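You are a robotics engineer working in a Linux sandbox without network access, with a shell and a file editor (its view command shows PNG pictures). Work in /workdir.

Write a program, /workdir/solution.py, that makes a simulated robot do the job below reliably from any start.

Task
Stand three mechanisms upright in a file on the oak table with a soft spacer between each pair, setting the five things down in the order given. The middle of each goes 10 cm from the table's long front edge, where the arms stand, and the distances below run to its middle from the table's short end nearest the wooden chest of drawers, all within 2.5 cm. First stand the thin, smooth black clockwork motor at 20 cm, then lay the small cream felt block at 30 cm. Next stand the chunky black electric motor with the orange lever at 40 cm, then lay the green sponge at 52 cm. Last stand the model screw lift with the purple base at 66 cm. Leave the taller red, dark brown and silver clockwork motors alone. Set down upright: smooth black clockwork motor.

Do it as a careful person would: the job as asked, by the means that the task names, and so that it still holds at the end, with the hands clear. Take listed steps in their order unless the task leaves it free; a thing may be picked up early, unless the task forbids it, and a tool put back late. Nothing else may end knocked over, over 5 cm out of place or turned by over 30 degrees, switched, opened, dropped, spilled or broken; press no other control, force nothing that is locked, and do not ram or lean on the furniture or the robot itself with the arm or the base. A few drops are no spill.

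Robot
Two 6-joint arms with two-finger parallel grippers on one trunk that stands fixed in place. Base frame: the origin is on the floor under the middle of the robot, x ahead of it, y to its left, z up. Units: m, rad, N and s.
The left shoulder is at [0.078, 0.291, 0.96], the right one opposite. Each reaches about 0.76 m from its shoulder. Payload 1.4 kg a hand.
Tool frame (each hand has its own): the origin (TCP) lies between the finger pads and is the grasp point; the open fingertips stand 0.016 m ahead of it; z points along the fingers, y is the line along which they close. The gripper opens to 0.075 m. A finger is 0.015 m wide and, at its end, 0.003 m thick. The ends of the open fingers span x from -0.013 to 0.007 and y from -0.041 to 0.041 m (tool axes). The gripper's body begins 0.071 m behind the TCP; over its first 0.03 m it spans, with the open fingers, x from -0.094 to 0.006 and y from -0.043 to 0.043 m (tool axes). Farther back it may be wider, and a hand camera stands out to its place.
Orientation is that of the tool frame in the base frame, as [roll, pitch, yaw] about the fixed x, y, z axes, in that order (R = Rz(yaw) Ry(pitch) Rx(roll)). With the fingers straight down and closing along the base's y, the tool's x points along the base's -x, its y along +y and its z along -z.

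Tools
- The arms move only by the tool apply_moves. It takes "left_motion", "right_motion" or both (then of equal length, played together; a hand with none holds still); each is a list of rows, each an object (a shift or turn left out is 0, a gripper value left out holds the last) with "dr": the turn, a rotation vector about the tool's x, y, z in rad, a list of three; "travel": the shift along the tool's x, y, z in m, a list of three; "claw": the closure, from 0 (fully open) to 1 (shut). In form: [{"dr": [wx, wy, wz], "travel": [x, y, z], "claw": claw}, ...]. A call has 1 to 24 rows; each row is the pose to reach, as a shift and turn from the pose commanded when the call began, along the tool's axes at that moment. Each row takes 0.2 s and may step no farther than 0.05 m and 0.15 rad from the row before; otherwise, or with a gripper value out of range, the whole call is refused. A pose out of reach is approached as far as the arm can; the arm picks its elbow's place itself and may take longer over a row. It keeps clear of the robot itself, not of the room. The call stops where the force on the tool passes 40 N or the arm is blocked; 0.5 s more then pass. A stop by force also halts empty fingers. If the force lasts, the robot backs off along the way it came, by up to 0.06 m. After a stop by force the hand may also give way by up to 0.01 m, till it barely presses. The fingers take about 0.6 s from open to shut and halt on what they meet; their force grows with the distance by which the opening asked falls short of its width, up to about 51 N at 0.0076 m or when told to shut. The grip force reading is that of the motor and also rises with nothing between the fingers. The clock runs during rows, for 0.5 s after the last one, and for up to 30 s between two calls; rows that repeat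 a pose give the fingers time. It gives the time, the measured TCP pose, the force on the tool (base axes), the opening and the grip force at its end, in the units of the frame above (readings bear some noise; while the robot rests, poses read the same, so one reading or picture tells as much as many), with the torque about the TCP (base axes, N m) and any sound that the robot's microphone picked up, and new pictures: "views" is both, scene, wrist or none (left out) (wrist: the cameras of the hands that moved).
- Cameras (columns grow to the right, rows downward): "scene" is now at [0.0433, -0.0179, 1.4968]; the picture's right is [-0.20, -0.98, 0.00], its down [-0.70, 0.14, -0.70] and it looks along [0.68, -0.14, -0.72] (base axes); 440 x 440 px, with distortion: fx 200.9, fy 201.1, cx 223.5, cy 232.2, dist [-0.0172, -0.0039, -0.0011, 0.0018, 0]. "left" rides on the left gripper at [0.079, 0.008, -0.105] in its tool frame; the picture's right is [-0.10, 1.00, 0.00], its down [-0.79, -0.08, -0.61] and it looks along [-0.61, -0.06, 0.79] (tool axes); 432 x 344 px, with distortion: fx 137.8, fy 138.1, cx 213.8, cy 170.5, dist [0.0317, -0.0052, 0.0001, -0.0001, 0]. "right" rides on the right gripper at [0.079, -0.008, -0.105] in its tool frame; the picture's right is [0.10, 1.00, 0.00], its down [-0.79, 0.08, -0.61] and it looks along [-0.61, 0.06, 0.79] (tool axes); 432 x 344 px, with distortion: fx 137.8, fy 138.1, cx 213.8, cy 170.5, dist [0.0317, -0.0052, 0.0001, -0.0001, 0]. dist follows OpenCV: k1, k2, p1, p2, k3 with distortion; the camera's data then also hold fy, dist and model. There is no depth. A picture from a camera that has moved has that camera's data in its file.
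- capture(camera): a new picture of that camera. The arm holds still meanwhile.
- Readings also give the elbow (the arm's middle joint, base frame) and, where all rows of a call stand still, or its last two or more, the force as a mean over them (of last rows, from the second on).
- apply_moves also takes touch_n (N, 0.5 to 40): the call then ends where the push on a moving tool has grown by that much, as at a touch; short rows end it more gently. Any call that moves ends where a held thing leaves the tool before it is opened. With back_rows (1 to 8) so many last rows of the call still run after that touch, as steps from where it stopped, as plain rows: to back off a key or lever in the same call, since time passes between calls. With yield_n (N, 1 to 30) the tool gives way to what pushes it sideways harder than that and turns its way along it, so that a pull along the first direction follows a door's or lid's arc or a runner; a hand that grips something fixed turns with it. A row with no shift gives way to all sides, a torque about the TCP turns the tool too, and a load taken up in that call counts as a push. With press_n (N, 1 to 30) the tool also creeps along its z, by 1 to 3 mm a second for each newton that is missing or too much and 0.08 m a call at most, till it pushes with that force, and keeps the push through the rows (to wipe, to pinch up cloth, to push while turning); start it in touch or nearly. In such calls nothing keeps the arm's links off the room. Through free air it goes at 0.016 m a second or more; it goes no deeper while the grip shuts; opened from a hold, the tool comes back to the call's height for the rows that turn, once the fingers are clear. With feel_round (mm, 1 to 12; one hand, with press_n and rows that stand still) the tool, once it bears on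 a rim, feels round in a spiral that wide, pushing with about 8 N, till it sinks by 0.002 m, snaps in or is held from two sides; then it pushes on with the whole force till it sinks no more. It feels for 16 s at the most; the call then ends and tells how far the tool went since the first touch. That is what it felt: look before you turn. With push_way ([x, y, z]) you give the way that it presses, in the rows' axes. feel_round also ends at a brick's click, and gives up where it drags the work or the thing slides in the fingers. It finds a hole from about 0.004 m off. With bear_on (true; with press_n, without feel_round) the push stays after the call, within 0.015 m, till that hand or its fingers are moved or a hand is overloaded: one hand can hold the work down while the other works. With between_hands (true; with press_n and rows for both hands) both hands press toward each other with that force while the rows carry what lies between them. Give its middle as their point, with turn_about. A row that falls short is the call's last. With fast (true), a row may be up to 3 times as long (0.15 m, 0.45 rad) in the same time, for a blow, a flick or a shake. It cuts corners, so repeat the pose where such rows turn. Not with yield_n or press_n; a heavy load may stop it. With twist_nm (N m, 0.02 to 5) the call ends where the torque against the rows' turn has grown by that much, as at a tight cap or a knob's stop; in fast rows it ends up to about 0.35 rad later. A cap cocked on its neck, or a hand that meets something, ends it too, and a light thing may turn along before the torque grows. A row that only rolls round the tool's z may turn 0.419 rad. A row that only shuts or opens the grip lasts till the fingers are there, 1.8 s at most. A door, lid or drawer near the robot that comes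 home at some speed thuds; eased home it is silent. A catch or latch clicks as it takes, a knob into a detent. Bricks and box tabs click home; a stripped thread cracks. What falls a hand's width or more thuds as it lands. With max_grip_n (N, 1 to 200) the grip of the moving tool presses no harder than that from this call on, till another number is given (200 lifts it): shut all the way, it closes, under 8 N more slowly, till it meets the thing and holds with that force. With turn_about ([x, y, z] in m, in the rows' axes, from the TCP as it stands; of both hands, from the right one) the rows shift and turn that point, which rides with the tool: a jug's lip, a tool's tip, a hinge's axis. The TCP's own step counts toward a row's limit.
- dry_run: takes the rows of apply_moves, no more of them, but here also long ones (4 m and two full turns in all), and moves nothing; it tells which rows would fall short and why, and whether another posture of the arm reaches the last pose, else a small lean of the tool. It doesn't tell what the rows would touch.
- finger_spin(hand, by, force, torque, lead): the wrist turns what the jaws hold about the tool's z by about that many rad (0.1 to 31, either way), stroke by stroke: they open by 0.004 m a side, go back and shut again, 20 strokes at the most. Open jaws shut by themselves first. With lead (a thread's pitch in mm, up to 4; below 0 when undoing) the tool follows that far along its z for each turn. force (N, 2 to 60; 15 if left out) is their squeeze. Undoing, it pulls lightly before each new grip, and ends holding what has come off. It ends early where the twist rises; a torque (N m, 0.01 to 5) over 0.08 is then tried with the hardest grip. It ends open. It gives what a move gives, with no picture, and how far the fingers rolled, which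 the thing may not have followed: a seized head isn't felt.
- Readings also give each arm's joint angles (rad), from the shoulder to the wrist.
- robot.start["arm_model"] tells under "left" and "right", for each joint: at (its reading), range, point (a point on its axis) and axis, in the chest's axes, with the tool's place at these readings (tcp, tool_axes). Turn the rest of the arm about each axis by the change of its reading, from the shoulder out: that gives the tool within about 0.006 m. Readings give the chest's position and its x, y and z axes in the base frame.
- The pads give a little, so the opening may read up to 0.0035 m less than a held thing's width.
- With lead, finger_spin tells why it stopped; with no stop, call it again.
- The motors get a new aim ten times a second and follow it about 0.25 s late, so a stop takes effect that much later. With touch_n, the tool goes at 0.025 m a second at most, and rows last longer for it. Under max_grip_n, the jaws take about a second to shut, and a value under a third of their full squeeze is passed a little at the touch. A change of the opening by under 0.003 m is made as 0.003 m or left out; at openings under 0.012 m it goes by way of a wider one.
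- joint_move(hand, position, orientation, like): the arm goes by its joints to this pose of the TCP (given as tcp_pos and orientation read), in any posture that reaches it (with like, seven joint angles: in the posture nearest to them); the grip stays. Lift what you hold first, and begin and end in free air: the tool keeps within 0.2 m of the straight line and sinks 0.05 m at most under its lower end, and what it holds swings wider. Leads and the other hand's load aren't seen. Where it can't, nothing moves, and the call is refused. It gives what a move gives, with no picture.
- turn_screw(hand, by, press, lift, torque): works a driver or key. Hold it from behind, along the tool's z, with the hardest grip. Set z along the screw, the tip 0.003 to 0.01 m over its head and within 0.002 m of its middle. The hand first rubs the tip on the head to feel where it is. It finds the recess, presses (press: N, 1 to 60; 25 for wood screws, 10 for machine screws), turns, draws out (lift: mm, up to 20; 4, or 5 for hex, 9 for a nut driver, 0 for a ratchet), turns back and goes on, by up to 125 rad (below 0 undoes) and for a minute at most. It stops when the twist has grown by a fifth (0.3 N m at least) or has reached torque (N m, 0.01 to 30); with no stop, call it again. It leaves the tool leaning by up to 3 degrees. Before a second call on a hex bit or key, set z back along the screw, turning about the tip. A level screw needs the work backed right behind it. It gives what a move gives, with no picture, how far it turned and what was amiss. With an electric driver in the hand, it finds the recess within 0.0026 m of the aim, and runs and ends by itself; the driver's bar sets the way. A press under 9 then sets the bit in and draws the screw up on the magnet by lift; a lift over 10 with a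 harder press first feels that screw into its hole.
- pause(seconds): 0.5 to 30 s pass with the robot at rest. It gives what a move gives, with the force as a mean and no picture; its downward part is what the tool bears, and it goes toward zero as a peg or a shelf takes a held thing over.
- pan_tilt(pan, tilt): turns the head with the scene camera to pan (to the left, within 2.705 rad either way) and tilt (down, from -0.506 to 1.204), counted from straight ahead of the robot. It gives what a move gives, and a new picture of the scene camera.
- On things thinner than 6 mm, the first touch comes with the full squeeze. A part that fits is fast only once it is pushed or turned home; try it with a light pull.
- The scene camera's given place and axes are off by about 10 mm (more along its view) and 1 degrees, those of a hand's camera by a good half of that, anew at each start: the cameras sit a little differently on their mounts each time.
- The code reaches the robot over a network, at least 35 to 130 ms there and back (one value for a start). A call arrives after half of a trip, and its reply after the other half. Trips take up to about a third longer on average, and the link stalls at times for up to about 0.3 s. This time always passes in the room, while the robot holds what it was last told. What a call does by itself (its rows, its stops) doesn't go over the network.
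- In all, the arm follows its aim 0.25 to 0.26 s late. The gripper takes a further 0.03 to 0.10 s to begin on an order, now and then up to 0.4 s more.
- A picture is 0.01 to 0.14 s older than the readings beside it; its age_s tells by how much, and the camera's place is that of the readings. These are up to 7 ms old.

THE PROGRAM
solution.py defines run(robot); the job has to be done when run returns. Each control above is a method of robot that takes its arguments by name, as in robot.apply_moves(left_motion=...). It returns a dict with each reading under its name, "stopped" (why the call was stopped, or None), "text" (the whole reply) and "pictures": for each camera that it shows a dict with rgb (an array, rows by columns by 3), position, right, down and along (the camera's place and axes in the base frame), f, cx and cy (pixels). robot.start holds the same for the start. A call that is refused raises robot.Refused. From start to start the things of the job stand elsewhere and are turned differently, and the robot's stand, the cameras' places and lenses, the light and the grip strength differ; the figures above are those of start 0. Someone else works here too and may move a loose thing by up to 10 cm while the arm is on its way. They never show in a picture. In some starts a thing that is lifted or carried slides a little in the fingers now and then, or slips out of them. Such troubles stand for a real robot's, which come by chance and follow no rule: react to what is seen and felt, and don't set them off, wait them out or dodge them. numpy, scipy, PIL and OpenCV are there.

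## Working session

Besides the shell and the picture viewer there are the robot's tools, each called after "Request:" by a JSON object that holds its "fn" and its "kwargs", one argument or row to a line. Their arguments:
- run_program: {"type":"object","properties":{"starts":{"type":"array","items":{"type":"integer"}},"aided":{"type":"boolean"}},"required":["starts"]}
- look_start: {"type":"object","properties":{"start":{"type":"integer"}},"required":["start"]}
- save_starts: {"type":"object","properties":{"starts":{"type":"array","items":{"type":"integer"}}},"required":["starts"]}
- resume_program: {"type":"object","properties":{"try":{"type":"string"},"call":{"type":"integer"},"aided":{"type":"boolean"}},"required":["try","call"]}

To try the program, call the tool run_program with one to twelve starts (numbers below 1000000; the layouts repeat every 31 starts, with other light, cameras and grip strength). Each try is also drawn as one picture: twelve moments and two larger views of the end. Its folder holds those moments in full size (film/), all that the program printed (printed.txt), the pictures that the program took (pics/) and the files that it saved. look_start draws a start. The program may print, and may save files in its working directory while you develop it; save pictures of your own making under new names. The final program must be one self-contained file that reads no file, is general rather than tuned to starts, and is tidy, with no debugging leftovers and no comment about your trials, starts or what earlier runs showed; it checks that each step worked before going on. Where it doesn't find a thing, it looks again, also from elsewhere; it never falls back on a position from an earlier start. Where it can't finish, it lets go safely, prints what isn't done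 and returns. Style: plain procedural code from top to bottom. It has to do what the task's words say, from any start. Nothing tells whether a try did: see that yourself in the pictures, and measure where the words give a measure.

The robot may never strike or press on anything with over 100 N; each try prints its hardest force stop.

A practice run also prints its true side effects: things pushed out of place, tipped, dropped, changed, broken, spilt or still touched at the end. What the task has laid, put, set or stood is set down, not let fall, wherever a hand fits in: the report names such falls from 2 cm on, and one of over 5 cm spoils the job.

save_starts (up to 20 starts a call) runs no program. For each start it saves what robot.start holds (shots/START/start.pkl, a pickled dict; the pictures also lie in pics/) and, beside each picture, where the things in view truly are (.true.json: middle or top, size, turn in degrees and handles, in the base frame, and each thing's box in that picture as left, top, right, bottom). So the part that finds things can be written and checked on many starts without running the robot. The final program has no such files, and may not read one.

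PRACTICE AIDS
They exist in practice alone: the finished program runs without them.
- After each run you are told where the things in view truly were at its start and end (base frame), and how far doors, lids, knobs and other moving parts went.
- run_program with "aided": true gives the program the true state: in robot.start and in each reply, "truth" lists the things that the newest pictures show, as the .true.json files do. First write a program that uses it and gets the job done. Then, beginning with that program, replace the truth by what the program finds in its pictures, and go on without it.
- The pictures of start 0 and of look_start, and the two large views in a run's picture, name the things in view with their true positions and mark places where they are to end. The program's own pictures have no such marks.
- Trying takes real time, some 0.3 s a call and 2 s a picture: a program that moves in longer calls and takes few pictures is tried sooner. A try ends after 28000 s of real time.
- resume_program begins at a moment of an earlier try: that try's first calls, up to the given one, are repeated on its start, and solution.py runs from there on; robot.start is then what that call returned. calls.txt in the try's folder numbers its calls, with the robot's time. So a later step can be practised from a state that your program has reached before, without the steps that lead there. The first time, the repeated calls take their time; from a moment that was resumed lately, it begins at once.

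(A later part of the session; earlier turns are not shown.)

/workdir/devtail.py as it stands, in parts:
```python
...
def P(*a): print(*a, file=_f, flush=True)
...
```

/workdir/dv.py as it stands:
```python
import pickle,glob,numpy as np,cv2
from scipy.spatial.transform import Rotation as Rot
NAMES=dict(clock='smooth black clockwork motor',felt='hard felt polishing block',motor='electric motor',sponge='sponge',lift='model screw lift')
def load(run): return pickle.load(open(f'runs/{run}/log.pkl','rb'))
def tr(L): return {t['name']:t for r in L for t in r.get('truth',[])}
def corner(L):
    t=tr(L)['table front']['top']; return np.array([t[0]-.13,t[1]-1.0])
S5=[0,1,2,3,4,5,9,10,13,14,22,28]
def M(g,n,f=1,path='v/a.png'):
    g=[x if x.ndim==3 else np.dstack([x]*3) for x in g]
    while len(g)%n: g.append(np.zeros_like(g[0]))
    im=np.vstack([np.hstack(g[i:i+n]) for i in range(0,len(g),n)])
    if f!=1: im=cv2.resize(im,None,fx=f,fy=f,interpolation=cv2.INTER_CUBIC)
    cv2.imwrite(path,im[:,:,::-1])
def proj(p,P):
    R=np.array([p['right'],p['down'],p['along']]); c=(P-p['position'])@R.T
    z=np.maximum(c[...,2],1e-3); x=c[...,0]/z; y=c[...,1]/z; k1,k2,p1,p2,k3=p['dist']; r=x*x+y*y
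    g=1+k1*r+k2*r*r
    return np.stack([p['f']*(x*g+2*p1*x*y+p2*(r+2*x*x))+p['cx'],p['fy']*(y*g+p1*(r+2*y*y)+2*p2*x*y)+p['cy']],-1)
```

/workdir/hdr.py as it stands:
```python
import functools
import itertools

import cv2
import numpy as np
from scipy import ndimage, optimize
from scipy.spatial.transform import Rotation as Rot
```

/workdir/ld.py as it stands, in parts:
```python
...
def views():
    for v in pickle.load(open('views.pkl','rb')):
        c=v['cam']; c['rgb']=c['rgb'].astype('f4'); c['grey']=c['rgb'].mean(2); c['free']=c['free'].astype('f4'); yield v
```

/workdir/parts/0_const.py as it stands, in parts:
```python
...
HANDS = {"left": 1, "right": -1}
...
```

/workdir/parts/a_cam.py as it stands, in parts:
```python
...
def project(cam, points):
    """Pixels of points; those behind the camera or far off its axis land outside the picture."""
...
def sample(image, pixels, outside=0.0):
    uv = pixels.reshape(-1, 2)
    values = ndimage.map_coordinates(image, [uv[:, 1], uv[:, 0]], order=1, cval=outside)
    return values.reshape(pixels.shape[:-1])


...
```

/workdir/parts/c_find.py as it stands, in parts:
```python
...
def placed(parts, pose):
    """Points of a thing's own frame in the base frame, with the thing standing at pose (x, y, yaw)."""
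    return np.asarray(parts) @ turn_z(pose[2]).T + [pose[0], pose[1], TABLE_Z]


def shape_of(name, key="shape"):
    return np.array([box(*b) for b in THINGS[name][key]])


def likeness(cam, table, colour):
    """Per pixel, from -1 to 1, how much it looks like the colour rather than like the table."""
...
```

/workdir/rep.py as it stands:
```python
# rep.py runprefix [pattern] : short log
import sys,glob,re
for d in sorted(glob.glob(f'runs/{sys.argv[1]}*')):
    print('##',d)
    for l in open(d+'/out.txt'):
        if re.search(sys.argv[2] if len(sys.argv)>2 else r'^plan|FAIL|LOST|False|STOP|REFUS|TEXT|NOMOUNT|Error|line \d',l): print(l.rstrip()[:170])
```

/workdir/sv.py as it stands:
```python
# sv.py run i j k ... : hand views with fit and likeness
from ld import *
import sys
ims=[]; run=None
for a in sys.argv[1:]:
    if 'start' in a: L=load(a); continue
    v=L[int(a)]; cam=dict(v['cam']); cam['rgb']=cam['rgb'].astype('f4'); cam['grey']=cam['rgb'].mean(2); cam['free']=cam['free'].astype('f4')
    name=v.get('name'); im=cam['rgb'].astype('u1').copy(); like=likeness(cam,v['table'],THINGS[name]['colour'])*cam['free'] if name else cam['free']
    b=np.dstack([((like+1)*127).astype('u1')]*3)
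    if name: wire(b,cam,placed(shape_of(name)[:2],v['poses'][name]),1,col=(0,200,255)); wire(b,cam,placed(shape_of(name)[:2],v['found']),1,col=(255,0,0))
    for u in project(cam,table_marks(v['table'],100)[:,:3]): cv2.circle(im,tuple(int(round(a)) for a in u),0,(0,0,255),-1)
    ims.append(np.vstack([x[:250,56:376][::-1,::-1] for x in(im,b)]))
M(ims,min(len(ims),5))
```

Request:
{"fn": "run_program", "kwargs": {
  "starts": [4,6]
}}

```text
start 4: the program ran to its end; ended at 309 s after 209 calls; force stops 0; side effects: none; picture: runs/012_start4/film.png
truly, at the start (base frame, m): smooth black clockwork motor middle [0.493, -0.161, 0.798], turned 0.0 degrees; table front top [0.46, 0.6, 0.76], turned -90.0 degrees; hard felt polishing block middle [0.459, 0.04, 0.771], turned -64.0 degrees; electric motor middle [0.519, 0.154, 0.792], turned 0.0 degrees; sponge middle [0.601, 0.043, 0.776]; model screw lift middle [0.617, 0.314, 0.831], turned -90.0 degrees; electric motor shaft middle [0.491, 0.141, 0.792], turned to 0.0 degrees (shut 0.0, open 360.0); smooth black clockwork motor drive shaft middle [0.512, -0.162, 0.83], turned to 0.0 degrees (shut 0.0, open 360.0); lift screw crank middle [0.654, 0.3, 0.878], turned to -0.0 degrees (shut 0.0, open 2160.0); lift platform middle [0.63, 0.314, 0.781], slid to -0.0 (shut 0.0, open 0.049)
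truly, at the end (base frame, m): smooth black clockwork motor middle [0.433, -0.202, 0.798], turned 0.0 degrees; table front top [0.46, 0.6, 0.76], turned -90.0 degrees; hard felt polishing block middle [0.439, -0.098, 0.771], turned -1.0 degrees; electric motor middle [0.437, 0.005, 0.792], turned -1.0 degrees; sponge middle [0.438, 0.124, 0.776]; model screw lift middle [0.428, 0.262, 0.831], turned -94.0 degrees
truly, parts that move: electric motor shaft turns from 0 (shut) to 360 (open) degrees: 0 at the start, 0 to 0 on the way, 0 at the end; smooth black clockwork motor drive shaft turns from 0 (shut) to 360 (open) degrees: 0 at the start, 0 to 0 on the way, 0 at the end; lift screw crank turns from 0 (shut) to 2160 (open) degrees: -0 at the start, -0 to -0 on the way, -0 at the end; lift platform slides from 0 (shut) to 49 (open) mm: -0 at the start, -0 to -0 on the way, -0 at the end; kitchen scale tare button slides from 0 (shut) to 2 (open) mm: -0 at the start, -0 to -0 on the way, -0 at the end; electric motor reversing lever turns from 0 (shut) to 28 (open) degrees: 0 at the start, 0 to 0 on the way, 0 at the end; inner terminal nut turns from 0 (shut) to 360 (open) degrees: -0 at the start, -0 to -0 on the way, -0 at the end; inner terminal nut neck slides from 0 (shut) to 1 (open) mm: -0 at the start, -0 to -0 on the way, -0 at the end
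All five things are in their places.

start 6: the program ran to its end; ended at 483 s after 308 calls; force stops 0; side effects: none; picture: runs/012_start6/film.png
truly, at the start (base frame, m): smooth black clockwork motor middle [0.491, -0.179, 0.798], turned 0.0 degrees; table front top [0.41, 0.6, 0.76], turned -90.0 degrees; hard felt polishing block middle [0.53, 0.0, 0.771], turned 0.0 degrees; electric motor middle [0.483, 0.067, 0.792], turned 0.0 degrees; sponge middle [0.547, -0.078, 0.776]; model screw lift middle [0.454, 0.277, 0.831], turned -90.0 degrees; electric motor shaft middle [0.455, 0.054, 0.792], turned to 0.0 degrees (shut 0.0, open 360.0); lift platform middle [0.467, 0.277, 0.781], slid to -0.0 (shut 0.0, open 0.049); smooth black clockwork motor drive shaft middle [0.51, -0.179, 0.83], turned to 0.0 degrees (shut 0.0, open 360.0)
truly, at the end (base frame, m): smooth black clockwork motor middle [0.381, -0.201, 0.798], turned 0.0 degrees; table front top [0.41, 0.6, 0.76], turned -90.0 degrees; hard felt polishing block middle [0.383, -0.102, 0.771], turned -92.0 degrees; electric motor middle [0.373, 0.003, 0.792], turned 0.0 degrees; sponge middle [0.396, 0.113, 0.776]; model screw lift middle [0.456, 0.276, 0.831], turned -89.0 degrees
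truly, parts that move: electric motor shaft turns from 0 (shut) to 360 (open) degrees: 0 at the start, 0 to 0 on the way, -0 at the end; lift platform slides from 0 (shut) to 49 (open) mm: -0 at the start, -0 to -0 on the way, -0 at the end; smooth black clockwork motor drive shaft turns from 0 (shut) to 360 (open) degrees: 0 at the start, 0 to 0 on the way, 0 at the end; lift screw crank turns from 0 (shut) to 2160 (open) degrees: -0 at the start, -0 to -0 on the way, -0 at the end; kitchen scale tare button slides from 0 (shut) to 2 (open) mm: -0 at the start, -0 to -0 on the way, -0 at the end; electric motor reversing lever turns from 0 (shut) to 28 (open) degrees: 0 at the start, 0 to 0 on the way, 0 at the end; speed knob turns from 0 (shut) to 270 (open) degrees: 0 at the start, 0 to 0 on the way, 0 at the end; smooth black motor brake lever turns from 0 (shut) to -22 (open) degrees: 0 at the start, 0 to 0 on the way, 0 at the end
Not done: screw lift - the screw lift wouldn't go to its place
```

```bash
cd /workdir && python rep.py 012 '^plan|FAIL|LOST|False|STOP|REFUS|TEXT|NOMOUNT|Error|line \d|take' ; awk '/^plan screw/{c++} c>=1' runs/012_start4/out.txt | head -70;  awk '/^plan screw/{c++} c==1' runs/012_start6/out.txt | head -40
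```

```text
## runs/012_start4
plan clockwork motor 0s cost 1 right pad[-12 0 60] turn/tilt[0.0 25.0] open49 h12 stops [('[100 200]', 0)]
 take c29 clockwork motor True held 0.0234 pad[-12 0 58]
plan felt block 0s cost 4 right pad[0 0 21] turn/tilt[90.0 30.0] open75 h12 stops [('[100 300]', -90)]
  refit felt block d[79 -5][-4.8] match -0.00 shown 0.09 LOST
 take c56 felt block False held None pad[0 0 21]
plan felt block 1s cost 4 left pad[0 0 21] turn/tilt[0.0 35.0] open68 h12 stops [('[100 300]', 0)]
 take c74 felt block True held 0.0393 pad[1 0 22]
plan electric motor 0s cost 2 left pad[-19 0 58] turn/tilt[0.0 25.0] open65 h12 stops [('[100 400]', 0)]
 take c108 electric motor True held 0.0375 pad[-18 0 57]
plan sponge 1s cost 11 left pad[0 0 26] turn/tilt[-12.0 35.0] open75 h12 stops [('[271 520]', 0), ('[100 520]', 0)]
 take c148 sponge True held 0.0396 pad[0 -0 26]
plan screw lift 0s cost 5 left pad[38 30 70] turn/tilt[0.0 68.0] open33 h12 stops [('[100 660]', 0)]
 take c188 screw lift True held 0.0177 pad[38 30 70]
## runs/012_start6
plan clockwork motor 0s cost 1 right pad[-12 0 60] turn/tilt[0.0 25.0] open49 h12 stops [('[100 200]', 0)]
 take c26 clockwork motor True held 0.0235 pad[-11 0 59]
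plan felt block 2s cost 13 right pad[0 0 21] turn/tilt[90.0 45.0] open75 h42 stops [('[250 300]', -90), ('[100 300]', -90)]
 take c62 felt block True held 0.0598 pad[-0 -0 20]
plan felt block 0s cost 4 right pad[0 0 21] turn/tilt[90.0 25.0] open75 h12 stops [('[100 300]', -90)]
 take c97 felt block True held 0.0596 pad[0 -0 20]
plan electric motor 0s cost 2 left pad[-19 0 58] turn/tilt[0.0 25.0] open65 h12 stops [('[100 400]', 0)]
 take c129 electric motor True held 0.0375 pad[-19 0 57]
plan sponge 14s cost 13 right pad[-25 0 26] turn/tilt[0.0 40.0] open75 h42 stops [('[266 520]', -1), ('[99 520]', 0)]
 take c163 sponge True held 0.0345 pad[-24 0 28]
plan screw lift 0s cost 5 left pad[38 -30 70] turn/tilt[0.0 68.0] open33 h12 stops [('[99 660]', 0)]
  refit screw lift d[2 22][5.8] match -0.41 shown 1.00 LOST
 take c198 screw lift False held None pad[38 -30 70]
plan screw lift 0s cost 5 left pad[38 -30 70] turn/tilt[0.0 68.0] open33 h12 stops [('[99 660]', 0)]
  refit screw lift d[1 16][1.1] match -0.14 shown 1.00 LOST
 take c218 screw lift False held None pad[38 -30 70]
plan screw lift 0s cost 5 left pad[38 -30 70] turn/tilt[0.0 68.0] open33 h12 stops [('[99 660]', 0)]
  refit screw lift d[-5 22][0.2] match -0.17 shown 1.00 LOST
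 take c238 screw lift False held None pad[38 -30 70]
plan screw lift 0s cost 5 left pad[38 -30 70] turn/tilt[0.0 68.0] open33 h12 stops [('[99 660]', 0)]
  refit screw lift d[-2 20][-0.0] match -0.12 shown 1.00 LOST
 take c259 screw lift False held None pad[38 -30 70]
plan screw lift 0s cost 5 left pad[38 -30 70] turn/tilt[0.0 68.0] open33 h12 stops [('[99 660]', 0)]
  refit screw lift d[-2 22][0.8] match -0.09 shown 1.00 LOST
 take c281 screw lift False held None pad[38 -30 70]
plan screw lift 0s cost 5 left pad[38 -30 70] turn/tilt[0.0 68.0] open33 h12 stops [('[99 660]', 0)]
  refit screw lift d[-3 18][-3.4] match 0.01 shown 1.00 LOST
 take c301 screw lift False held None pad[38 -30 70]
plan screw lift 0s cost 5 left pad[38 30 70] turn/tilt[0.0 68.0] open33 h12 stops [('[100 660]', 0)]
   s174 [596 345 882] miss[3 1 9] trim[0 0 0][0.0 0.0 0.0] rot[0.4 -0.6 -0.2] F[ 0 -1  2] w32.7 
   s176 [596 345 842] miss[1 -0 2] trim[-1 -1 -5][-0.2 0.2 0.1] rot[0.3 -0.3 -0.2] F[0 0 1] w32.7 
  view15 c177 left err[1 2 -11][-3.0 3.5 3.2] n129 
  refit screw lift d[-1 4][-0.9] match 0.77 shown 1.00 
   s179 [623 344 836] miss[-1 -0 -2] trim[1 -0 -4][0.2 0.1 -0.1] rot[-0.1 0.1 -0.1] F[-5  0  2] w32.7 
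  view16 c180 left err[2 -1 -13][-3.4 3.6 2.9] n104 
  refit screw lift d[1 -0][0.1] match 0.71 shown 1.00 
   s183 [624 344 836] miss[0 -0 -2] trim[2 -1 1][0.4 -0.2 0.0] rot[-0.0 0.1 -0.0] F[-2  0 -1] w32.7 
   s185 [657 343 830] miss[0 -0 1] trim[3 -2 -2][-0.2 -0.2 -0.2] rot[-0.1 -0.1 0.1] F[-2 -1  2] w32.7 
  view17 c186 left err[4 -1 -14][-3.8 3.7 2.9] n62 
  refit screw lift d[2 1][0.7] match 0.50 shown 1.00 
   s187 [659 344 830] miss[-0 -1 -0] trim[3 -2 -2][-0.2 -0.2 -0.2] rot[-0.3 0.0 -0.2] F[-2  0  0] w32.7 
 take c188 screw lift True held 0.0177 pad[38 30 70]
   s193 [658 344 842] miss[-3 0 -8] trim[10 1 32][1.2 -4.8 -0.3] rot[0.3 1.6 -0.1] F[ 4  1 -5] w17.4 
   s194 [468 289 842] miss[-5 4 -0] trim[10 1 32][1.2 -4.8 -0.3] rot[2.2 2.1 -0.8] F[ 2  1 -7] w17.4 
   s197 [468 289 838] miss[-1 -0 -1] trim[15 -2 27][-1.2 -6.2 0.2] rot[0.2 0.1 0.2] F[-2  1 -2] w17.4 
 carry c197 True w 0.0174
   s198 [468 289 836] miss[-1 -0 -8] trim[0 0 -9][0.0 0.0 0.0] rot[-0.8 -0.1 0.4] F[0 0 3] w17.4 
   s199 [468 289 828] miss[2 -0 -0] trim[0 0 -9][0.0 0.0 0.0] rot[-0.8 -1.8 0.2] F[-3  0  5] w17.4 
   s200 [470 289 828] miss[0 -0 0] trim[0 0 -4][0.0 0.0 0.0] rot[-0.8 -1.7 0.2] F[-2  0 -2] w17.4 
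   s203 [407 289 833] miss[-1 1 -0] trim[-0 -1 2][0.1 -0.2 0.1] rot[-0.1 0.3 -0.1] F[ 2  2 -2] w33.3 
  view18 c204 left err[0 -1 -10][-2.6 3.1 2.9] n84 
  refit screw lift d[-6 -2][-9.1] match 0.60 shown 1.00 
   s205 [407 289 873] miss[-3 -0 -3] trim[-0 -1 2][0.1 -0.2 0.1] rot[0.5 0.1 -0.2] F[ 0  0 -3] w33.3 
   s206 [407 289 1010] miss[-1 -0 -3] trim[-0 -1 2][0.1 -0.2 0.1] rot[0.1 0.2 -0.1] F[ 0 -1 -2] w33.3 
survey c209 t308 screw[94 663]-5/0.55 scale[391 114]-0/0.89 spong[104 525]-0/0.88 clock[103 198]0/0.68 elect[113 405]1/0.56 felt [111 302]-1/0.63 
plan screw lift 0s cost 5 left pad[38 -30 70] turn/tilt[0.0 68.0] open33 h12 stops [('[99 660]', 0)]
   s189 [431 249 882] miss[2 0 5] trim[0 0 0][0.0 0.0 0.0] rot[-0.3 -0.1 0.3] F[0 1 2] w32.9 
   s191 [431 249 842] miss[-0 1 0] trim[-1 -0 -3][0.3 -0.0 -0.2] rot[-0.1 -0.1 0.0] F[0 1 2] w32.9 
  view17 c192 left err[-4 -3 6][1.2 -1.3 -0.5] n58 
  refit screw lift d[-10 -4][-11.0] match 0.54 shown 1.00 
   s193 [442 249 836] miss[0 -1 0] trim[-1 -0 -3][0.3 -0.0 -0.2] rot[0.1 -0.1 0.3] F[ 1 -2  2] w32.9 
  view18 c194 left err[-3 2 10][-1.2 -1.5 -0.7] n56 
  refit screw lift d[9 -6][9.9] match 0.45 shown 1.00 
   s195 [455 243 836] miss[-2 0 -1] trim[-1 -0 -3][0.3 -0.0 -0.2] rot[0.3 -0.4 -0.4] F[-3  2  1] w32.9 
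   s197 [488 242 830] miss[0 1 -1] trim[4 1 4][-0.1 -1.3 0.2] rot[0.2 -0.0 0.2] F[-2  0 -1] w32.9 
  view19 c198 left err[-3 2 10][-1.3 -1.5 -0.7] n36 
  refit screw lift d[2 22][5.8] match -0.41 shown 1.00 LOST
 take c198 screw lift False held None pad[38 -30 70]
   s200 [429 245 841] miss[-2 1 -1] trim[1 -1 3][-0.3 -0.3 0.0] rot[0.3 0.3 -0.0] F[ 0  1 -2] w32.9 
   s201 [429 245 881] miss[-1 1 -2] trim[1 -1 3][-0.3 -0.3 0.0] rot[0.2 0.3 -0.0] F[ 0  1 -2] w32.9 
   s202 [429 245 1010] miss[0 -1 -1] trim[1 -1 3][-0.3 -0.3 0.0] rot[0.1 -0.1 -0.2] F[-3  1 -4] w32.9 
survey c205 t322 screw[176 678]-0/0.56 scale[392 114]-1/0.86 spong[111 514]2/0.91 clock[102 199]-1/0.62 elect[98 404]-2/0.53 felt [102 299]-93/0.61 
```

View /workdir/runs/012_start4/film.png

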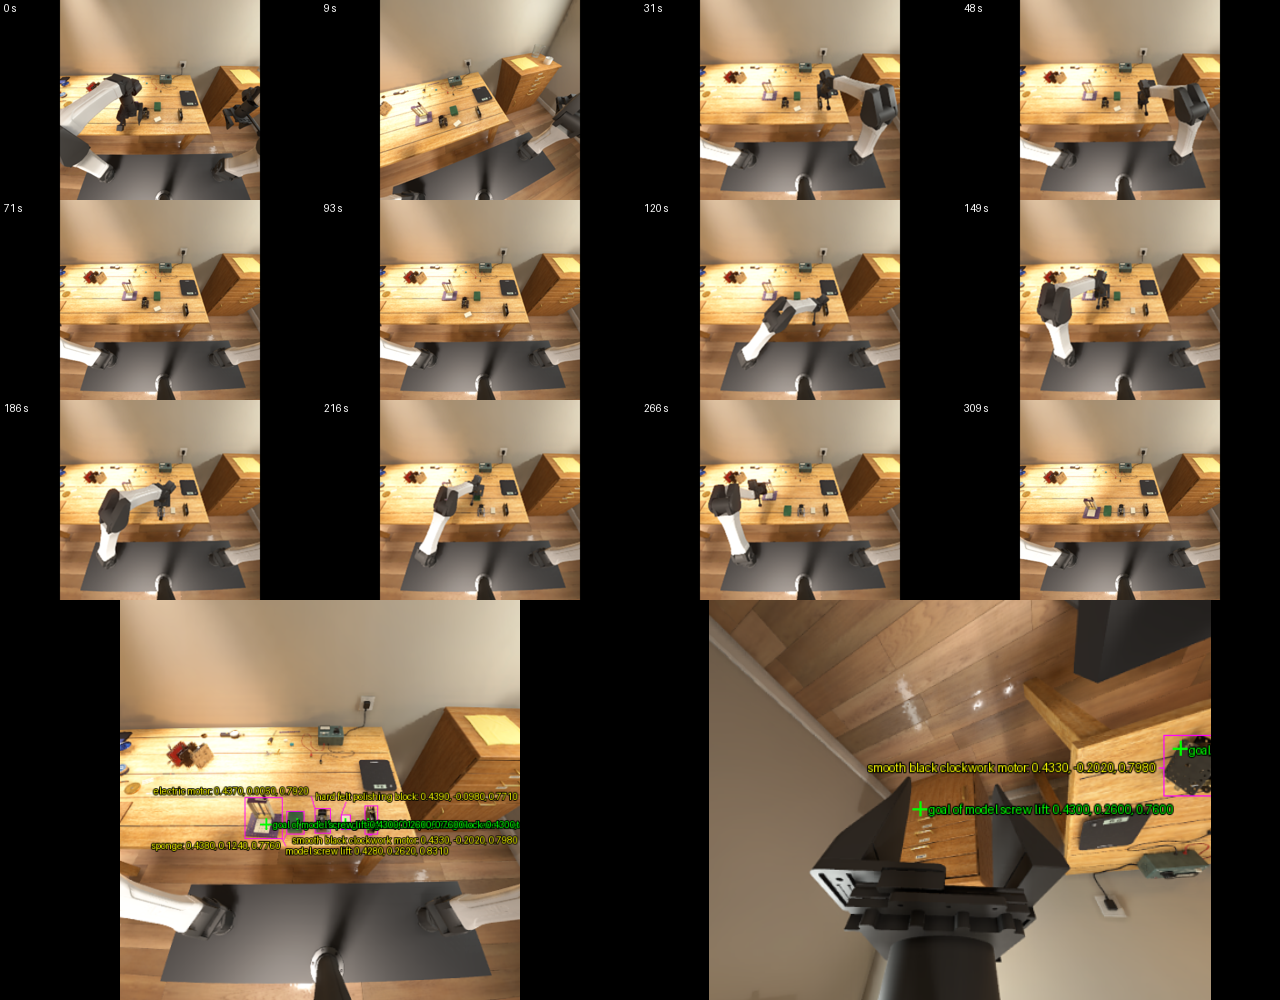

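```bash
cd /workdir; cp solution.py sol_012.py; python sv.py 012_start6 17 18 19 012_start4 16 17
```

```text
(no output)
```

View /workdir/v/a.png

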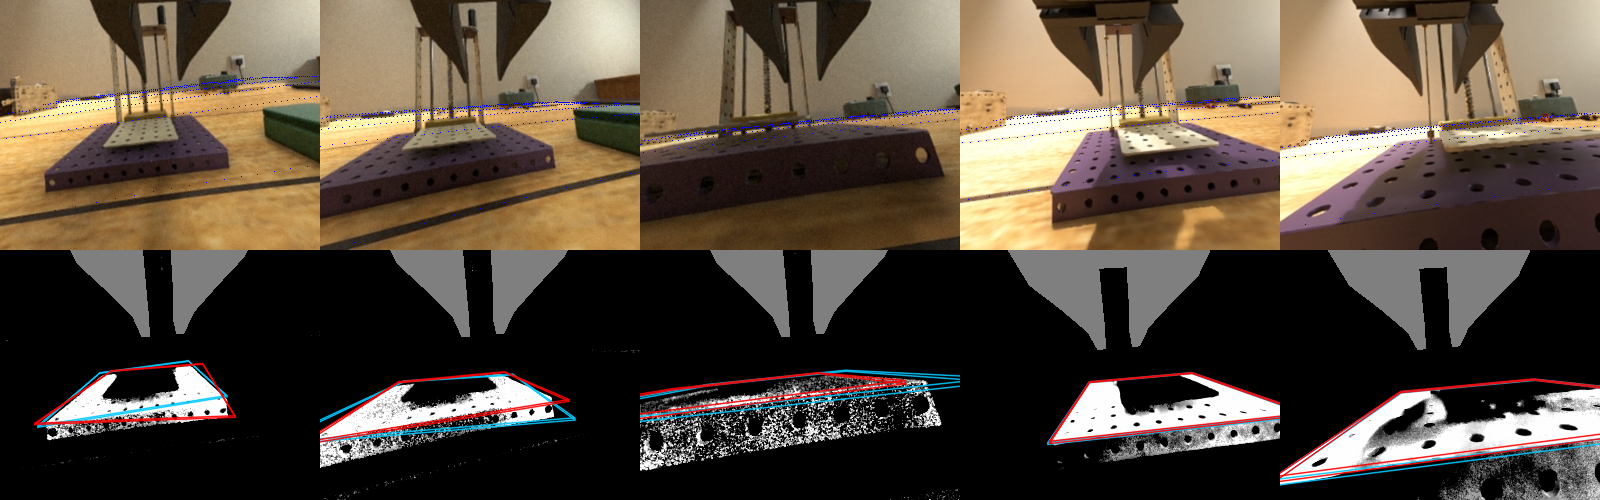

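```bash
cd /workdir && cat > t_err.py <<'E'
from ld import *
import sys
for run in sys.argv[1:]:
    L=load(run); print(run)
    for h in HANDS:
        for i,v in enumerate(L):
            if v['hand']!=h: continue
            p,R=v['read']; e=v['error']
            print(i,h[0],(p*1000).round(),'tilt',round(np.degrees(np.arccos(-R[2,2]))),'yaw',round(np.degrees(np.arctan2(-R[0,1],R[1,1]))),'camz',round(1000*(v['cam']['p'][2]-.76)),(e[:3]*1000).round(),np.degrees(e[3:]).round(1),'tool',(e[:3]@R*1000).round(),np.degrees(e[3:]@R).round(1),v['n'],v.get('name','')[:5])
E
python t_err.py 012_start4 012_start6 | head -50
```

```text
012_start4
0 l [ 425.  199. 1010.] tilt 20 yaw 0 camz 327 [ 1.  2. -3.] [0.8 2.6 3.9] tool [0. 2. 3.] [-2.1  2.6 -3.4] 204 
6 l [399. 122. 839.] tilt 37 yaw -65 camz 119 [-0.  2. -4.] [0.8 4.8 3.8] tool [4. 0. 2.] [ 1.   2.9 -5.4] 95 felt 
7 l [402. 116. 817.] tilt 38 yaw -67 camz 94 [-0.  8. -5.] [1.2 5.  4. ] tool [ 9.  3. -1.] [ 0.9  3.3 -5.5] 74 felt 
8 l [ 427. -110.  848.] tilt 40 yaw -4 camz 126 [ 3. 10. -1.] [2.4 3.4 4.4] tool [-1. 10.  2.] [-4.5  3.5 -2.1] 88 felt 
9 l [494. 146. 882.] tilt 29 yaw -5 camz 178 [ 1.  9. -5.] [0.4 2.9 3.7] tool [2. 9. 4.] [-2.   2.8 -3.3] 140 elect
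10 l [498. 152. 860.] tilt 28 yaw -4 camz 158 [ 1.  2. -5.] [0.4 2.8 3.7] tool [1. 2. 4.] [-1.9  2.8 -3.2] 143 elect
11 l [412.  -6. 889.] tilt 28 yaw -4 camz 192 [ 3.  6. -1.] [2.1 2.6 3.9] tool [-2.  6.  2.] [-3.5  2.7 -2.5] 110 elect
12 l [592.  38. 851.] tilt 38 yaw -15 camz 126 [ 0.  5. -8.] [0.5 3.4 3.7] tool [5. 5. 5.] [-2.   3.3 -3.2] 136 spong
13 l [590.  43. 824.] tilt 38 yaw -16 camz 97 [ 1.  2. -9.] [0.2 3.2 3.7] tool [5. 3. 7.] [-1.7  3.1 -3.3] 112 spong
14 l [426. 119. 861.] tilt 38 yaw -16 camz 135 [ 1.  3. -7.] [0.2 3.  3.2] tool [4. 3. 5.] [-1.5  2.9 -2.9] 91 spong
15 l [591. 342. 849.] tilt 55 yaw -4 camz 81 [  1.   2. -11.] [-3.   3.5  3.2] tool [8. 2. 7.] [-0.8  3.3 -4.4] 129 screw
16 l [615. 346. 844.] tilt 63 yaw -4 camz 57 [  2.  -1. -13.] [-3.4  3.6  2.9] tool [10. -2.  8.] [-0.7  3.5 -4.5] 104 screw
17 l [649. 344. 841.] tilt 72 yaw -4 camz 32 [  4.  -1. -14.] [-3.8  3.7  2.9] tool [12. -2.  8.] [-1.2  3.6 -4.6] 62 screw
18 l [398. 291. 846.] tilt 55 yaw -3 camz 77 [  0.  -1. -10.] [-2.6  3.1  2.9] tool [ 8. -2.  6.] [-0.7  3.2 -3.8] 84 screw
1 r [ 424. -200. 1014.] tilt 20 yaw 0 camz 326 [2. 1. 4.] [-1.5 -1.8  0. ] tool [-3.  1. -3.] [ 1.4 -1.8 -0.5] 140 
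2 r [ 473. -162.  901.] tilt 23 yaw 0 camz 208 [1. 2. 5.] [-1.3 -1.7  0.1] tool [-3.  2. -4.] [ 1.1 -1.7 -0.7] 170 clock
3 r [ 476. -164.  859.] tilt 23 yaw 0 camz 166 [0. 3. 4.] [-1.5 -1.8  0.1] tool [-2.  3. -4.] [ 1.4 -1.8 -0.7] 141 clock
4 r [ 410. -202.  900.] tilt 23 yaw 0 camz 210 [-1.  3.  7.] [-1.5 -1.6 -0.1] tool [-2.  3. -7.] [ 1.4 -1.6 -0.5] 130 clock
5 r [454.  34. 829.] tilt 29 yaw 26 camz 120 [-0.  3.  1.] [-1.1 -2.4 -0.2] tool [-2.  3. -1.] [ 1.8 -1.7 -0.9] 110 felt 
012_start6
0 l [ 378.  198. 1011.] tilt 20 yaw 0 camz 312 [-1. -0.  3.] [-0.3 -2.8  0.4] tool [-0. -0. -3.] [ 0.1 -2.8 -0.5] 203 
11 l [461.  68. 880.] tilt 22 yaw -1 camz 178 [-2. -2.  4.] [-0.8 -2.5  0.1] tool [ 0. -2. -5.] [ 0.7 -2.5 -0.4] 132 elect
12 l [467.  73. 850.] tilt 23 yaw 0 camz 147 [-2. -5.  4.] [-0.8 -2.5  0.2] tool [ 0. -5. -5.] [ 0.6 -2.5 -0.5] 124 elect
13 l [356.   9. 877.] tilt 22 yaw 0 camz 178 [-5. -3.  7.] [-1.1 -1.9  0.2] tool [ 2. -3. -8.] [ 0.9 -1.9 -0.6] 149 elect
17 l [430. 253. 834.] tilt 50 yaw 0 camz 73 [-4. -3.  6.] [ 1.2 -1.3 -0.5] tool [-2. -3. -7.] [-0.4 -1.3  1.2] 58 screw
18 l [441. 248. 829.] tilt 58 yaw -11 camz 50 [-3.  2. 10.] [-1.2 -1.5 -0.7] tool [-7.  1. -8.] [ 1.1 -1.6 -0.4] 56 screw
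19 l [486. 242. 817.] tilt 67 yaw -1 camz 20 [-3.  2. 10.] [-1.2 -1.5 -0.7] tool [-8.  2. -6.] [ 1.1 -1.5 -0.9] 36 screw
20 l [431. 248. 831.] tilt 51 yaw 0 camz 68 [-2.  2.  9.] [-0.6 -2.6  0.6] tool [-6.  2. -7.] [-0.1 -2.6 -0.9] 110 screw
21 l [453. 246. 825.] tilt 56 yaw -2 camz 49 [-3.  3. 10.] [-0.4 -2.6  0.6] tool [-7.  3. -8.] [-0.3 -2.6 -0.6] 90 screw
22 l [487. 247. 817.] tilt 65 yaw 0 camz 21 [-3.  3. 10.] [-0.4 -2.6  0.6] tool [-8.  3. -7.] [-0.4 -2.5 -0.6] 44 screw
23 l [431. 246. 831.] tilt 50 yaw -1 camz 70 [-2.  3.  9.] [-0.4 -2.7  0.7] tool [-6.  3. -7.] [-0.3 -2.7 -0.7] 119 screw
24 l [452. 246. 827.] tilt 56 yaw -4 camz 50 [-1.  3.  9.] [-1.5 -1.9 -0.7] tool [-6.  3. -6.] [ 1.4 -2.  -0.8] 75 screw
25 l [490. 244. 819.] tilt 66 yaw 5 camz 21 [-1.  3.  9.] [-1.5 -1.9 -0.7] tool [-7.  3. -4.] [ 1.3 -1.8 -1.3] 46 screw
26 l [428. 246. 832.] tilt 50 yaw 0 camz 69 [-2.  3.  9.] [-0.6 -2.7  0.5] tool [-5.  3. -7.] [-0.  -2.7 -0.8] 118 screw
27 l [453. 246. 826.] tilt 57 yaw -2 camz 50 [-1.  2.  9.] [-1.6 -1.8 -0.8] tool [-7.  2. -6.] [ 1.5 -1.9 -0.9] 76 screw
28 l [489. 245. 819.] tilt 66 yaw 5 camz 22 [-1.  2.  9.] [-1.6 -1.8 -0.8] tool [-7.  2. -4.] [ 1.4 -1.7 -1.3] 44 screw
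29 l [430. 248. 833.] tilt 50 yaw 0 camz 70 [-2.  2.  9.] [-0.6 -2.7  0.6] tool [-6.  2. -7.] [-0.1 -2.7 -0.9] 115 screw
30 l [452. 247. 826.] tilt 57 yaw -3 camz 49 [-1.  2.  8.] [-1.5 -1.8 -0.7] tool [-6.  3. -6.] [ 1.4 -1.9 -0.8] 76 screw
31 l [490. 243. 820.] tilt 67 yaw 4 camz 21 [-1.  2.  8.] [-1.5 -1.8 -0.7] tool [-7.  3. -4.] [ 1.3 -1.7 -1.2] 46 screw
32 l [429. 247. 832.] tilt 50 yaw 0 camz 69 [-1.  3.  9.] [-0.6 -2.6  0.6] tool [-6.  3. -7.] [-0.1 -2.6 -0.9] 116 screw
33 l [452. 246. 825.] tilt 56 yaw -2 camz 48 [-2.  3.  9.] [-0.3 -2.8  0.7] tool [-6.  3. -6.] [-0.5 -2.8 -0.6] 96 screw
34 l [490. 248. 818.] tilt 65 yaw 3 camz 21 [-2.  3.  9.] [-0.3 -2.8  0.7] tool [-8.  3. -5.] [-0.4 -2.8 -0.8] 44 screw
1 r [ 376. -200. 1011.] tilt 20 yaw 0 camz 322 [ 2. -2. -2.] [ 1.3  3.1 -4.6] tool [-1. -2.  3.] [0.3 3.1 4.8] 178 
2 r [ 474. -175.  908.] tilt 28 yaw 4 camz 201 [-0. -2. -4.] [ 1.9  3.3 -3.8] tool [ 2. -2.  4.] [-0.1  3.3  4.3] 139 clock
3 r [ 472. -176.  873.] tilt 28 yaw 4 camz 166 [-0. -4. -4.] [ 1.9  3.2 -3.8] tool [ 2. -4.  3.] [-0.1  3.2  4.3] 112 clock
4 r [ 364. -196.  910.] tilt 29 yaw 4 camz 203 [ 1. -3. -4.] [ 1.7  3.2 -4. ] tool [ 1. -3.  3.] [0.2 3.3 4.3] 159 clock
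5 r [531.  -2. 839.] tilt 43 yaw 94 camz 92 [ 0. -3. -6.] [-0.5  6.7 -3.6] tool [7. 0. 2.] [-2.4  0.2  7.2] 110 felt 
6 r [531.   2. 815.] tilt 46 yaw 94 camz 62 [ 1. -8. -8.] [-0.6  6.9 -3.5] tool [11.  1.  0.] [-2.5  0.5  7.4] 88 felt 
7 r [383. -90. 846.] tilt 52 yaw 4 camz 91 [ 1. -8. -6.] [ 0.   5.5 -4.4] tool [ 4. -8.  4.] [3.2 5.5 3. ] 55 felt 
```

```bash
cd /workdir && cat mkcams.py; python - <<'E'
from ld import *
V=list(views()); print(len(V), V[0].keys())
s=pickle.load(open('shots/0/start.pkl','rb')); a=s['arm_model']['left']
for k,v in a.items(): print(k,v)
E
```

```text
from ld import *
CAL=pickle.load(open('cal5.pkl','rb')); V=[]
for s in S5:
    L=load(f'005_start{s}'); table=CAL[s]['table']; T={}
    for r in L:
        T=dict(T,**{t['name']:t for t in r.get('truth',[])})
        if r['tag']=='scene':
            cam=remounted(camera_of(r['pictures']['scene']),CAL[s]['err']); cam['free']=np.ones_like(cam['grey'])
        elif r['tag'] in NAMES:
            h='left' if 'left' in r['pictures'] else 'right'; m=CAL[s][h]
            p,R=toolpose(r,h); cam=camera_of(r['pictures'][h]); cam.update(p=p+R@m[0],R=m[1]@R.T)
            cam['free']=1-cv2.dilate(silhouette(cam,hand_parts(.075)[:-3]@R.T+p),np.ones((5,5),'u1')).astype('f4')
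            cam=shifted(cam,CAL[s][r['tag']],p)
        else: continue
        cam['rgb']=cam['rgb'].astype('u1'); cam['free']=cam['free'].astype('u1'); del cam['grey']
        V.append(dict(s=s,tag=r['tag'],cam=cam,table=table,T={n:tpose(T[NAMES[n]],n) for n in NAMES}))
pickle.dump(V,open('views.pkl','wb'))
96 dict_keys(['s', 'tag', 'cam', 'table', 'T'])
at [0.49323, 0.20909, 0.0, 1.40674, 1.52175, 1.57743, 0.49393]
range [[-2.58309, 3.01942], [-1.53589, 2.05949], [0.0, 0.0], [0.03491, 3.05433], [-1.53589, 1.53589], [0.03491, 3.10669], [-2.05949, 2.05949]]
point [[0.06, 0.3, -0.0409], [0.0776, 0.2905, 0.0], [0.0776, 0.2905, 0.0], [0.1259, 0.2646, 0.2582], [0.3438, 0.1474, 0.3072], [0.3789, 0.1286, 0.2333], [0.3443, 0.1474, 0.1979]]
axis [[0.0, 0.0, -1.0], [0.4735, 0.8808, 0.0], [0.0, 0.0, 0.0], [0.4735, 0.8808, 0.0], [0.4735, 0.8808, 0.0], [0.8808, -0.4735, 0.004], [-0.0067, -0.004, 1.0]]
slides [False, False, False, False, False, False, False]
tcp [0.3012, 0.1479, 0.0666]
tool_axes [[-1.0, -0.0006, -0.0067], [-0.0006, 1.0, 0.004], [0.0067, 0.004, -1.0]]
```

```bash
cd /workdir && cat > t_jo.py <<'E'
from ld import *
import sys
def fk(arm,q):
    points,axes,zero=(np.array(arm[k],float) for k in("point","axis","at"))
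    turn,shift,joints=np.eye(3),np.zeros(3),[]
    for point,axis,angle in zip(points,axes,q-zero):
        joints.append((turn@point+shift,turn@axis)); own=cv2.Rodrigues(axis*angle)[0]
        shift,turn=shift+turn@(point-own@point),turn@own
    tcp=turn@arm['tcp']+shift; c,w=np.array(joints).transpose(1,0,2)
    return tcp,turn@np.array(arm['tool_axes']).T,np.vstack([np.cross(w,tcp-c).T,w.T])
def ik(arm,p,R):
    p=p-[0,0,.96]; P=np.array(arm['point']); low,high=np.array(arm['range']).T
    q=np.array([-np.arctan2(p[1]-P[0,1],p[0]-P[0,0]),.5,0,1.5,.6,1.57,0])
    for _ in range(40):
        t,Q,J=fk(arm,q); W=np.r_[1,1,1,.3,.3,.3]; miss=np.r_[p-t,cv2.Rodrigues(R@Q.T)[0].ravel()]*W; J2=J*W[:,None]
        st=J2.T@np.linalg.solve(J2@J2.T+1e-5*np.eye(6),miss); q=np.clip(q+st*min(1,.5/np.abs(st).max()),low,high)
    return q,J,np.linalg.norm(miss)
S=pickle.load(open('shots/0/start.pkl','rb'))['arm_model']
def data(run):
    L=load(run)
    for h in HANDS:
        D=[]
        for v in L:
            if v['hand']==h and v['n']>=85:
                q,J,m=ik(S[h],*v['read']); D.append((q,J,v['error'],v['read'][1]))
        if len(D)>3: yield h,D
if __name__=='__main__':
  for run in sys.argv[1:]:
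    for h,D in data(run):
        W=np.r_[1/.0015,1/.008,1/.0015,[1/.005]*3]
        A=np.vstack([np.c_[J,np.r_[R,np.zeros((3,3))]]*W[:,None] for q,J,e,R in D]); b=np.concatenate([e*W for q,J,e,R in D])
        pr=np.diag(1/np.r_[[.03]*7,[.002]*3])
        x=np.linalg.lstsq(np.vstack([A,pr]),np.r_[b,np.zeros(10)],rcond=None)[0]
        res=((b-A@x).reshape(-1,6)/W); E=np.array([d[2] for d in D]); k=np.r_[[1000]*3,[57.3]*3]
        print(run,h,len(D),'dq',np.degrees(x[:7]).round(1),(x[7:]*1000).round(1),'res',(res.std(0)*k).round(1),'const',(E.std(0)*k).round(1))
E
python t_jo.py 012_start4 012_start6 009_start4 009_start6
```

```text
012_start4 left 11 dq [-0.6  1.8 -0.  -2.6  4.4  0.8  3.2] [-3.7 -0.3  1.2] res [1.4 2.6 1.9 0.4 0.6 0.3] const [1.  3.1 3.6 1.7 0.6 0.4]
012_start4 right 5 dq [ 0.8 -0.1 -0.  -0.2 -0.8  2.1 -0. ] [ 2.4  0.1 -2.7] res [1.1 0.7 2.1 0.2 0.1 0.1] const [0.9 0.7 1.9 0.2 0.3 0.1]
012_start6 left 11 dq [ 0.9 -1.8 -0.   1.7 -2.4  1.1  0.9] [ 1.7  2.1 -0.9] res [1.1 1.6 1.6 0.2 0.2 0.1] const [1.1 2.6 2.4 0.2 0.3 0.2]
012_start6 right 10 dq [-0.8  2.2 -0.  -2.3  3.3 -1.   4.1] [-2.8 -5.3 -0.3] res [1.  2.  1.2 0.1 0.3 0.2] const [0.8 2.1 2.4 0.9 1.5 0.5]
009_start4 left 16 dq [-0.5  1.8  0.  -2.3  3.7  0.9  3.2] [-4.2  0.7  0.6] res [0.7 2.6 1.4 0.3 0.5 0.2] const [0.5 2.4 0.9 0.6 0.6 0.1]
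009_start4 right 4 dq [ 0.8 -0.7 -0.   0.4 -0.7  1.9 -0. ] [ 0.3  0.2 -1.8] res [1.3 1.1 1.3 0.1 0.1 0.1] const [1.  0.8 0.9 0.  0.1 0. ]
009_start6 left 13 dq [ 1.1 -1.5  0.   1.8 -2.4  1.   1. ] [ 2.4  1.4 -1.7] res [0.8 1.  0.7 0.  0.2 0.1] const [1.1 1.5 1.  0.2 0.2 0.1]
009_start6 right 6 dq [-0.9  2.1  0.  -2.3  3.3 -1.1  4.2] [-2.8 -5.5 -0.3] res [1.1 2.  1.5 0.1 0.3 0.2] const [0.8 1.8 1.7 1.1 1.7 0.4]/workdir/t_jo.py:16: RuntimeWarning: divide by zero encountered in scalar divide
  st=J2.T@np.linalg.solve(J2@J2.T+1e-5*np.eye(6),miss); q=np.clip(q+st*min(1,.5/np.abs(st).max()),low,high)
```

```bash
cd /workdir && cat > t_jo2.py <<'E'
from t_jo import *
k=np.r_[[1000]*3,[57.3]*3]; A=[];B=[];C=[]
for run in sys.argv[1:]:
    for h,D in data(run):
        for i in range(len(D)):
          for j in range(i+1,len(D)):
            a,b=D[i],D[j]
            if np.abs(a[0]-b[0]).max()<.5: continue
            dq=np.linalg.pinv(a[1])@a[2]
            W=np.r_[1/.0015,1/.005,1/.0015,[1/.005]*3]
            x=np.linalg.lstsq(np.vstack([a[1]*W[:,None],np.eye(7)/.03]),np.r_[a[2]*W,np.zeros(7)],rcond=None)[0]
            A.append((b[2]-a[2])*k); B.append((b[2]-b[1]@dq)*k); C.append((b[2]-a[2]-(b[1]-a[1])@x)*k)
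for X in(A,B,C): X=np.array(X); print(len(X),np.sqrt((X**2).mean(0)).round(1),np.abs(X).max(0).round(1))
E
python t_jo2.py 012_start4 012_start6 009_start4 009_start6 2>/dev/null
```

```text
181 [1.5 4.4 4.1 1.7 1.6 0.5] [ 3.7 11.2 11.7  5.8  4.   1.6]
181 [4.  5.2 4.  0.4 1.  0.4] [12.4 19.   9.8  1.9  2.8  1.3]
181 [4.8 4.5 2.8 0.5 1.  0.3] [15.1 14.   9.7  1.6  2.3  1.2]
```

```bash
cd /workdir && cat t_hfit.py t_scene.py t_refit.py; cat > t_l.py <<'E'
from ld import *
V=[v for v in views() if v['tag']=='lift']
for r,ii in(('012_start6',(17,20)),('012_start4',(15,18))):
    L=load(r)
    for i in ii:
        c=dict(L[i]['cam']); c['rgb']=c['rgb'].astype('f4'); c['grey']=c['rgb'].mean(2); c['free']=c['free'].astype('f4'); V.append(dict(cam=c,table=L[i]['table'],T=dict(lift=L[i]['poses']['screw lift']),s=r))
ims=[]
for v in V:
    cam=v['cam']; uv=project(cam,placed(shape_of('screw lift'),v['T']['lift'])).reshape(-1,2); c=np.clip(uv.mean(0),[100,50],[332,294]).astype(int); o=c-[100,50]
    like=likeness(cam,v['table'],'purple')
    ims.append(np.vstack([x[o[1]:o[1]+100,o[0]:o[0]+200][::-1,::-1] for x in(cam['rgb'].astype('u1'),np.dstack([((like+1)*127).astype('u1')]*3))]))
    P=placed(np.array([[-.057,y,.006] for y in np.linspace(-.06,.06,40)]),v['T']['lift']); P2=placed(np.array([[-.05,y,.013] for y in np.linspace(-.06,.06,40)]),v['T']['lift'])
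    print(v['s'],[np.median(np.stack([sample(cam['rgb'][...,i],project(cam,Q)) for i in range(3)],-1),0).round() for Q in(P,P2,P-[.008,0,.006])])
M(ims,6,1.3)
E
python t_l.py
```

```text
from ld import *
import sys
ims=[]; E={n:[] for n in NAMES}; rng=np.random.default_rng(0)
for v in views():
    if v['tag']=='scene': continue
    cam=v['cam']; n=v['tag']; name=LONG[n]
    like=likeness(cam,v['table'],THINGS[name]['colour'])*cam['free']
    for o in NAMES:
        if o!=n and THINGS[LONG[o]]['colour']!='cream': like=like*(1-covered(cam,LONG[o],v['T'][o])*(1-covered(cam,name,v['T'][n])))
    p,m,sh=fit_thing(cam,like,name,v['T'][n]+rng.normal(0,[.005,.006,.04]),np.array([.006,.006,.06]))
    E[n].append(f"{(p-v['T'][n])[0]*1000:3.0f}{(p-v['T'][n])[1]*1000:3.0f}{(p-v['T'][n])[2]*57:3.0f} {m:.1f}")
    if n in sys.argv and len(E[n])<=6:
        uv=project(cam,placed([[0,0,.03]],p))[0]; w=70; off=np.clip(uv-w,0,[432-2*w,344-2*w]).astype(int); cr=lambda a:cv2.resize(a[off[1]:off[1]+2*w,off[0]:off[0]+2*w],None,fx=2,fy=2)
        a=cr(cam['rgb']).astype('u1'); b=np.dstack([((cr(like)+1)*127).astype('u1')]*3); wire(b,cam,placed(shape_of(name)[:2],p),2,off,(255,0,0)); ims.append((n,np.vstack([a[::-1,::-1],b[::-1,::-1]])))
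for i,s in enumerate(S5): print(f'{s:2d}',' |'.join(E[n][i] for n in NAMES))
if ims: M([b for a,b in sorted(ims,key=lambda x:x[0])],6)
from ld import *
import time,sys
CAL=pickle.load(open('cal5.pkl','rb')); ims=[]; ERR={n:[] for n in NAMES}
for s in S5:
    L=load(f'005_start{s}'); rs=[r for r in L if r['tag']=='scene']; T=tr(L[:L.index(rs[-1])+1] if 0 else rs); table=CAL[s]['table']
    cam=remounted(camera_of(rs[-1]['pictures']['scene']),CAL[s]['err']); cam['free']=np.ones_like(cam['grey'])
    t0=time.time(); P=find_things(cam,table,dict({k:on_table(table,.1,a)*[1,1,0] for k,a in FILE},scale=table)); o=f'{s:2d} {time.time()-t0:.1f}s'
    for n in NAMES:
        if LONG[n] in P:
            e=(P[LONG[n]]-tpose(T[NAMES[n]],n))*[1000,1000,57.3]; e[2]=(e[2]+90)%180-90; ERR[n].append(e)
            o+=f' |{e[0]:4.0f}{e[1]:4.0f}{e[2]:4.0f} {DBG[LONG[n]]:.2f}'
        else: o+=f' | ---- {DBG.get(LONG[n],0):.2f}'
    print(o,(P.get('scale',np.zeros(3))-table).round(2),round(DBG['scale'],2))
    f=2.5; uv=project(cam,on_table(table,.25,.42)); off=(uv-[110,60]).astype(int)
    im=cv2.resize(cam['rgb'][off[1]:off[1]+120,off[0]:off[0]+220].astype('u1'),None,fx=f,fy=f,interpolation=cv2.INTER_CUBIC)
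    for k in P: wire(im,cam,placed(shape_of(k),P[k]),f,off)
    ims.append(im)
M(ims,3)
for n in ERR: print(n,np.median(ERR[n],0),np.std(ERR[n],0))
from ld import *
import sys
for d in sys.argv[2:]:
  for r in sorted(glob.glob(f'runs/{d}*')):
    o=[]
    for i,v in enumerate(load(r[5:])):
        if sys.argv[1] not in v.get('name',''): continue
        cam=dict(v['cam']); cam['rgb']=cam['rgb'].astype('f4'); cam['grey']=cam['rgb'].mean(2); cam['free']=cam['free'].astype('f4')
        refit(dict(poses=v['poses'],table=v['table']),cam,v['name']); e,m,s=DBG['fit']; o.append(f'{i}:{e[0]*1000:.0f},{e[1]*1000:.0f},{e[2]*57:.0f} {m:.2f}'+(f'/{s:.1f}' if s<.95 else ''))
    print(r[5:],' | '.join(o))
0 [array([65., 42., 41.], dtype=float32), array([112.,  87., 111.], dtype=float32), array([218., 165.,  95.], dtype=float32)]
1 [array([0., 0., 0.], dtype=float32), array([91., 72., 86.], dtype=float32), array([0., 0., 0.], dtype=float32)]
2 [array([46., 31., 28.], dtype=float32), array([99., 81., 99.], dtype=float32), array([0., 0., 0.], dtype=float32)]
3 [array([0., 0., 0.], dtype=float32), array([88., 66., 78.], dtype=float32), array([0., 0., 0.], dtype=float32)]
4 [array([64., 36., 28.], dtype=float32), array([119.,  90., 118.], dtype=float32), array([230., 168.,  93.], dtype=float32)]
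5 [array([0., 0., 0.], dtype=float32), array([0., 0., 0.], dtype=float32), array([0., 0., 0.], dtype=float32)]
9 [array([0., 0., 0.], dtype=float32), array([0., 0., 0.], dtype=float32), array([0., 0., 0.], dtype=float32)]
10 [array([45., 28., 23.], dtype=float32), array([ 93.,  73., 106.], dtype=float32), array([0., 0., 0.], dtype=float32)]
13 [array([69., 40., 31.], dtype=float32), array([121.,  90., 121.], dtype=float32), array([233., 171., 106.], dtype=float32)]
14 [array([0., 0., 0.], dtype=float32), array([100.,  77.,  99.], dtype=float32), array([0., 0., 0.], dtype=float32)]
22 [array([45., 27., 23.], dtype=float32), array([70., 53., 65.], dtype=float32), array([151., 112.,  61.], dtype=float32)]
28 [array([0., 0., 0.], dtype=float32), array([0., 0., 0.], dtype=float32), array([0., 0., 0.], dtype=float32)]
012_start6 [array([44., 26., 25.], dtype=float32), array([61., 48., 58.], dtype=float32), array([113.,  81.,  42.], dtype=float32)]
012_start6 [array([37., 22., 21.], dtype=float32), array([50., 39., 49.], dtype=float32), array([110.,  78.,  41.], dtype=float32)]
012_start4 [array([62., 39., 32.], dtype=float32), array([93., 69., 94.], dtype=float32), array([215., 161.,  89.], dtype=float32)]
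012_start4 [array([62., 38., 38.], dtype=float32), array([75., 56., 65.], dtype=float32), array([169., 118.,  59.], dtype=float32)]
```

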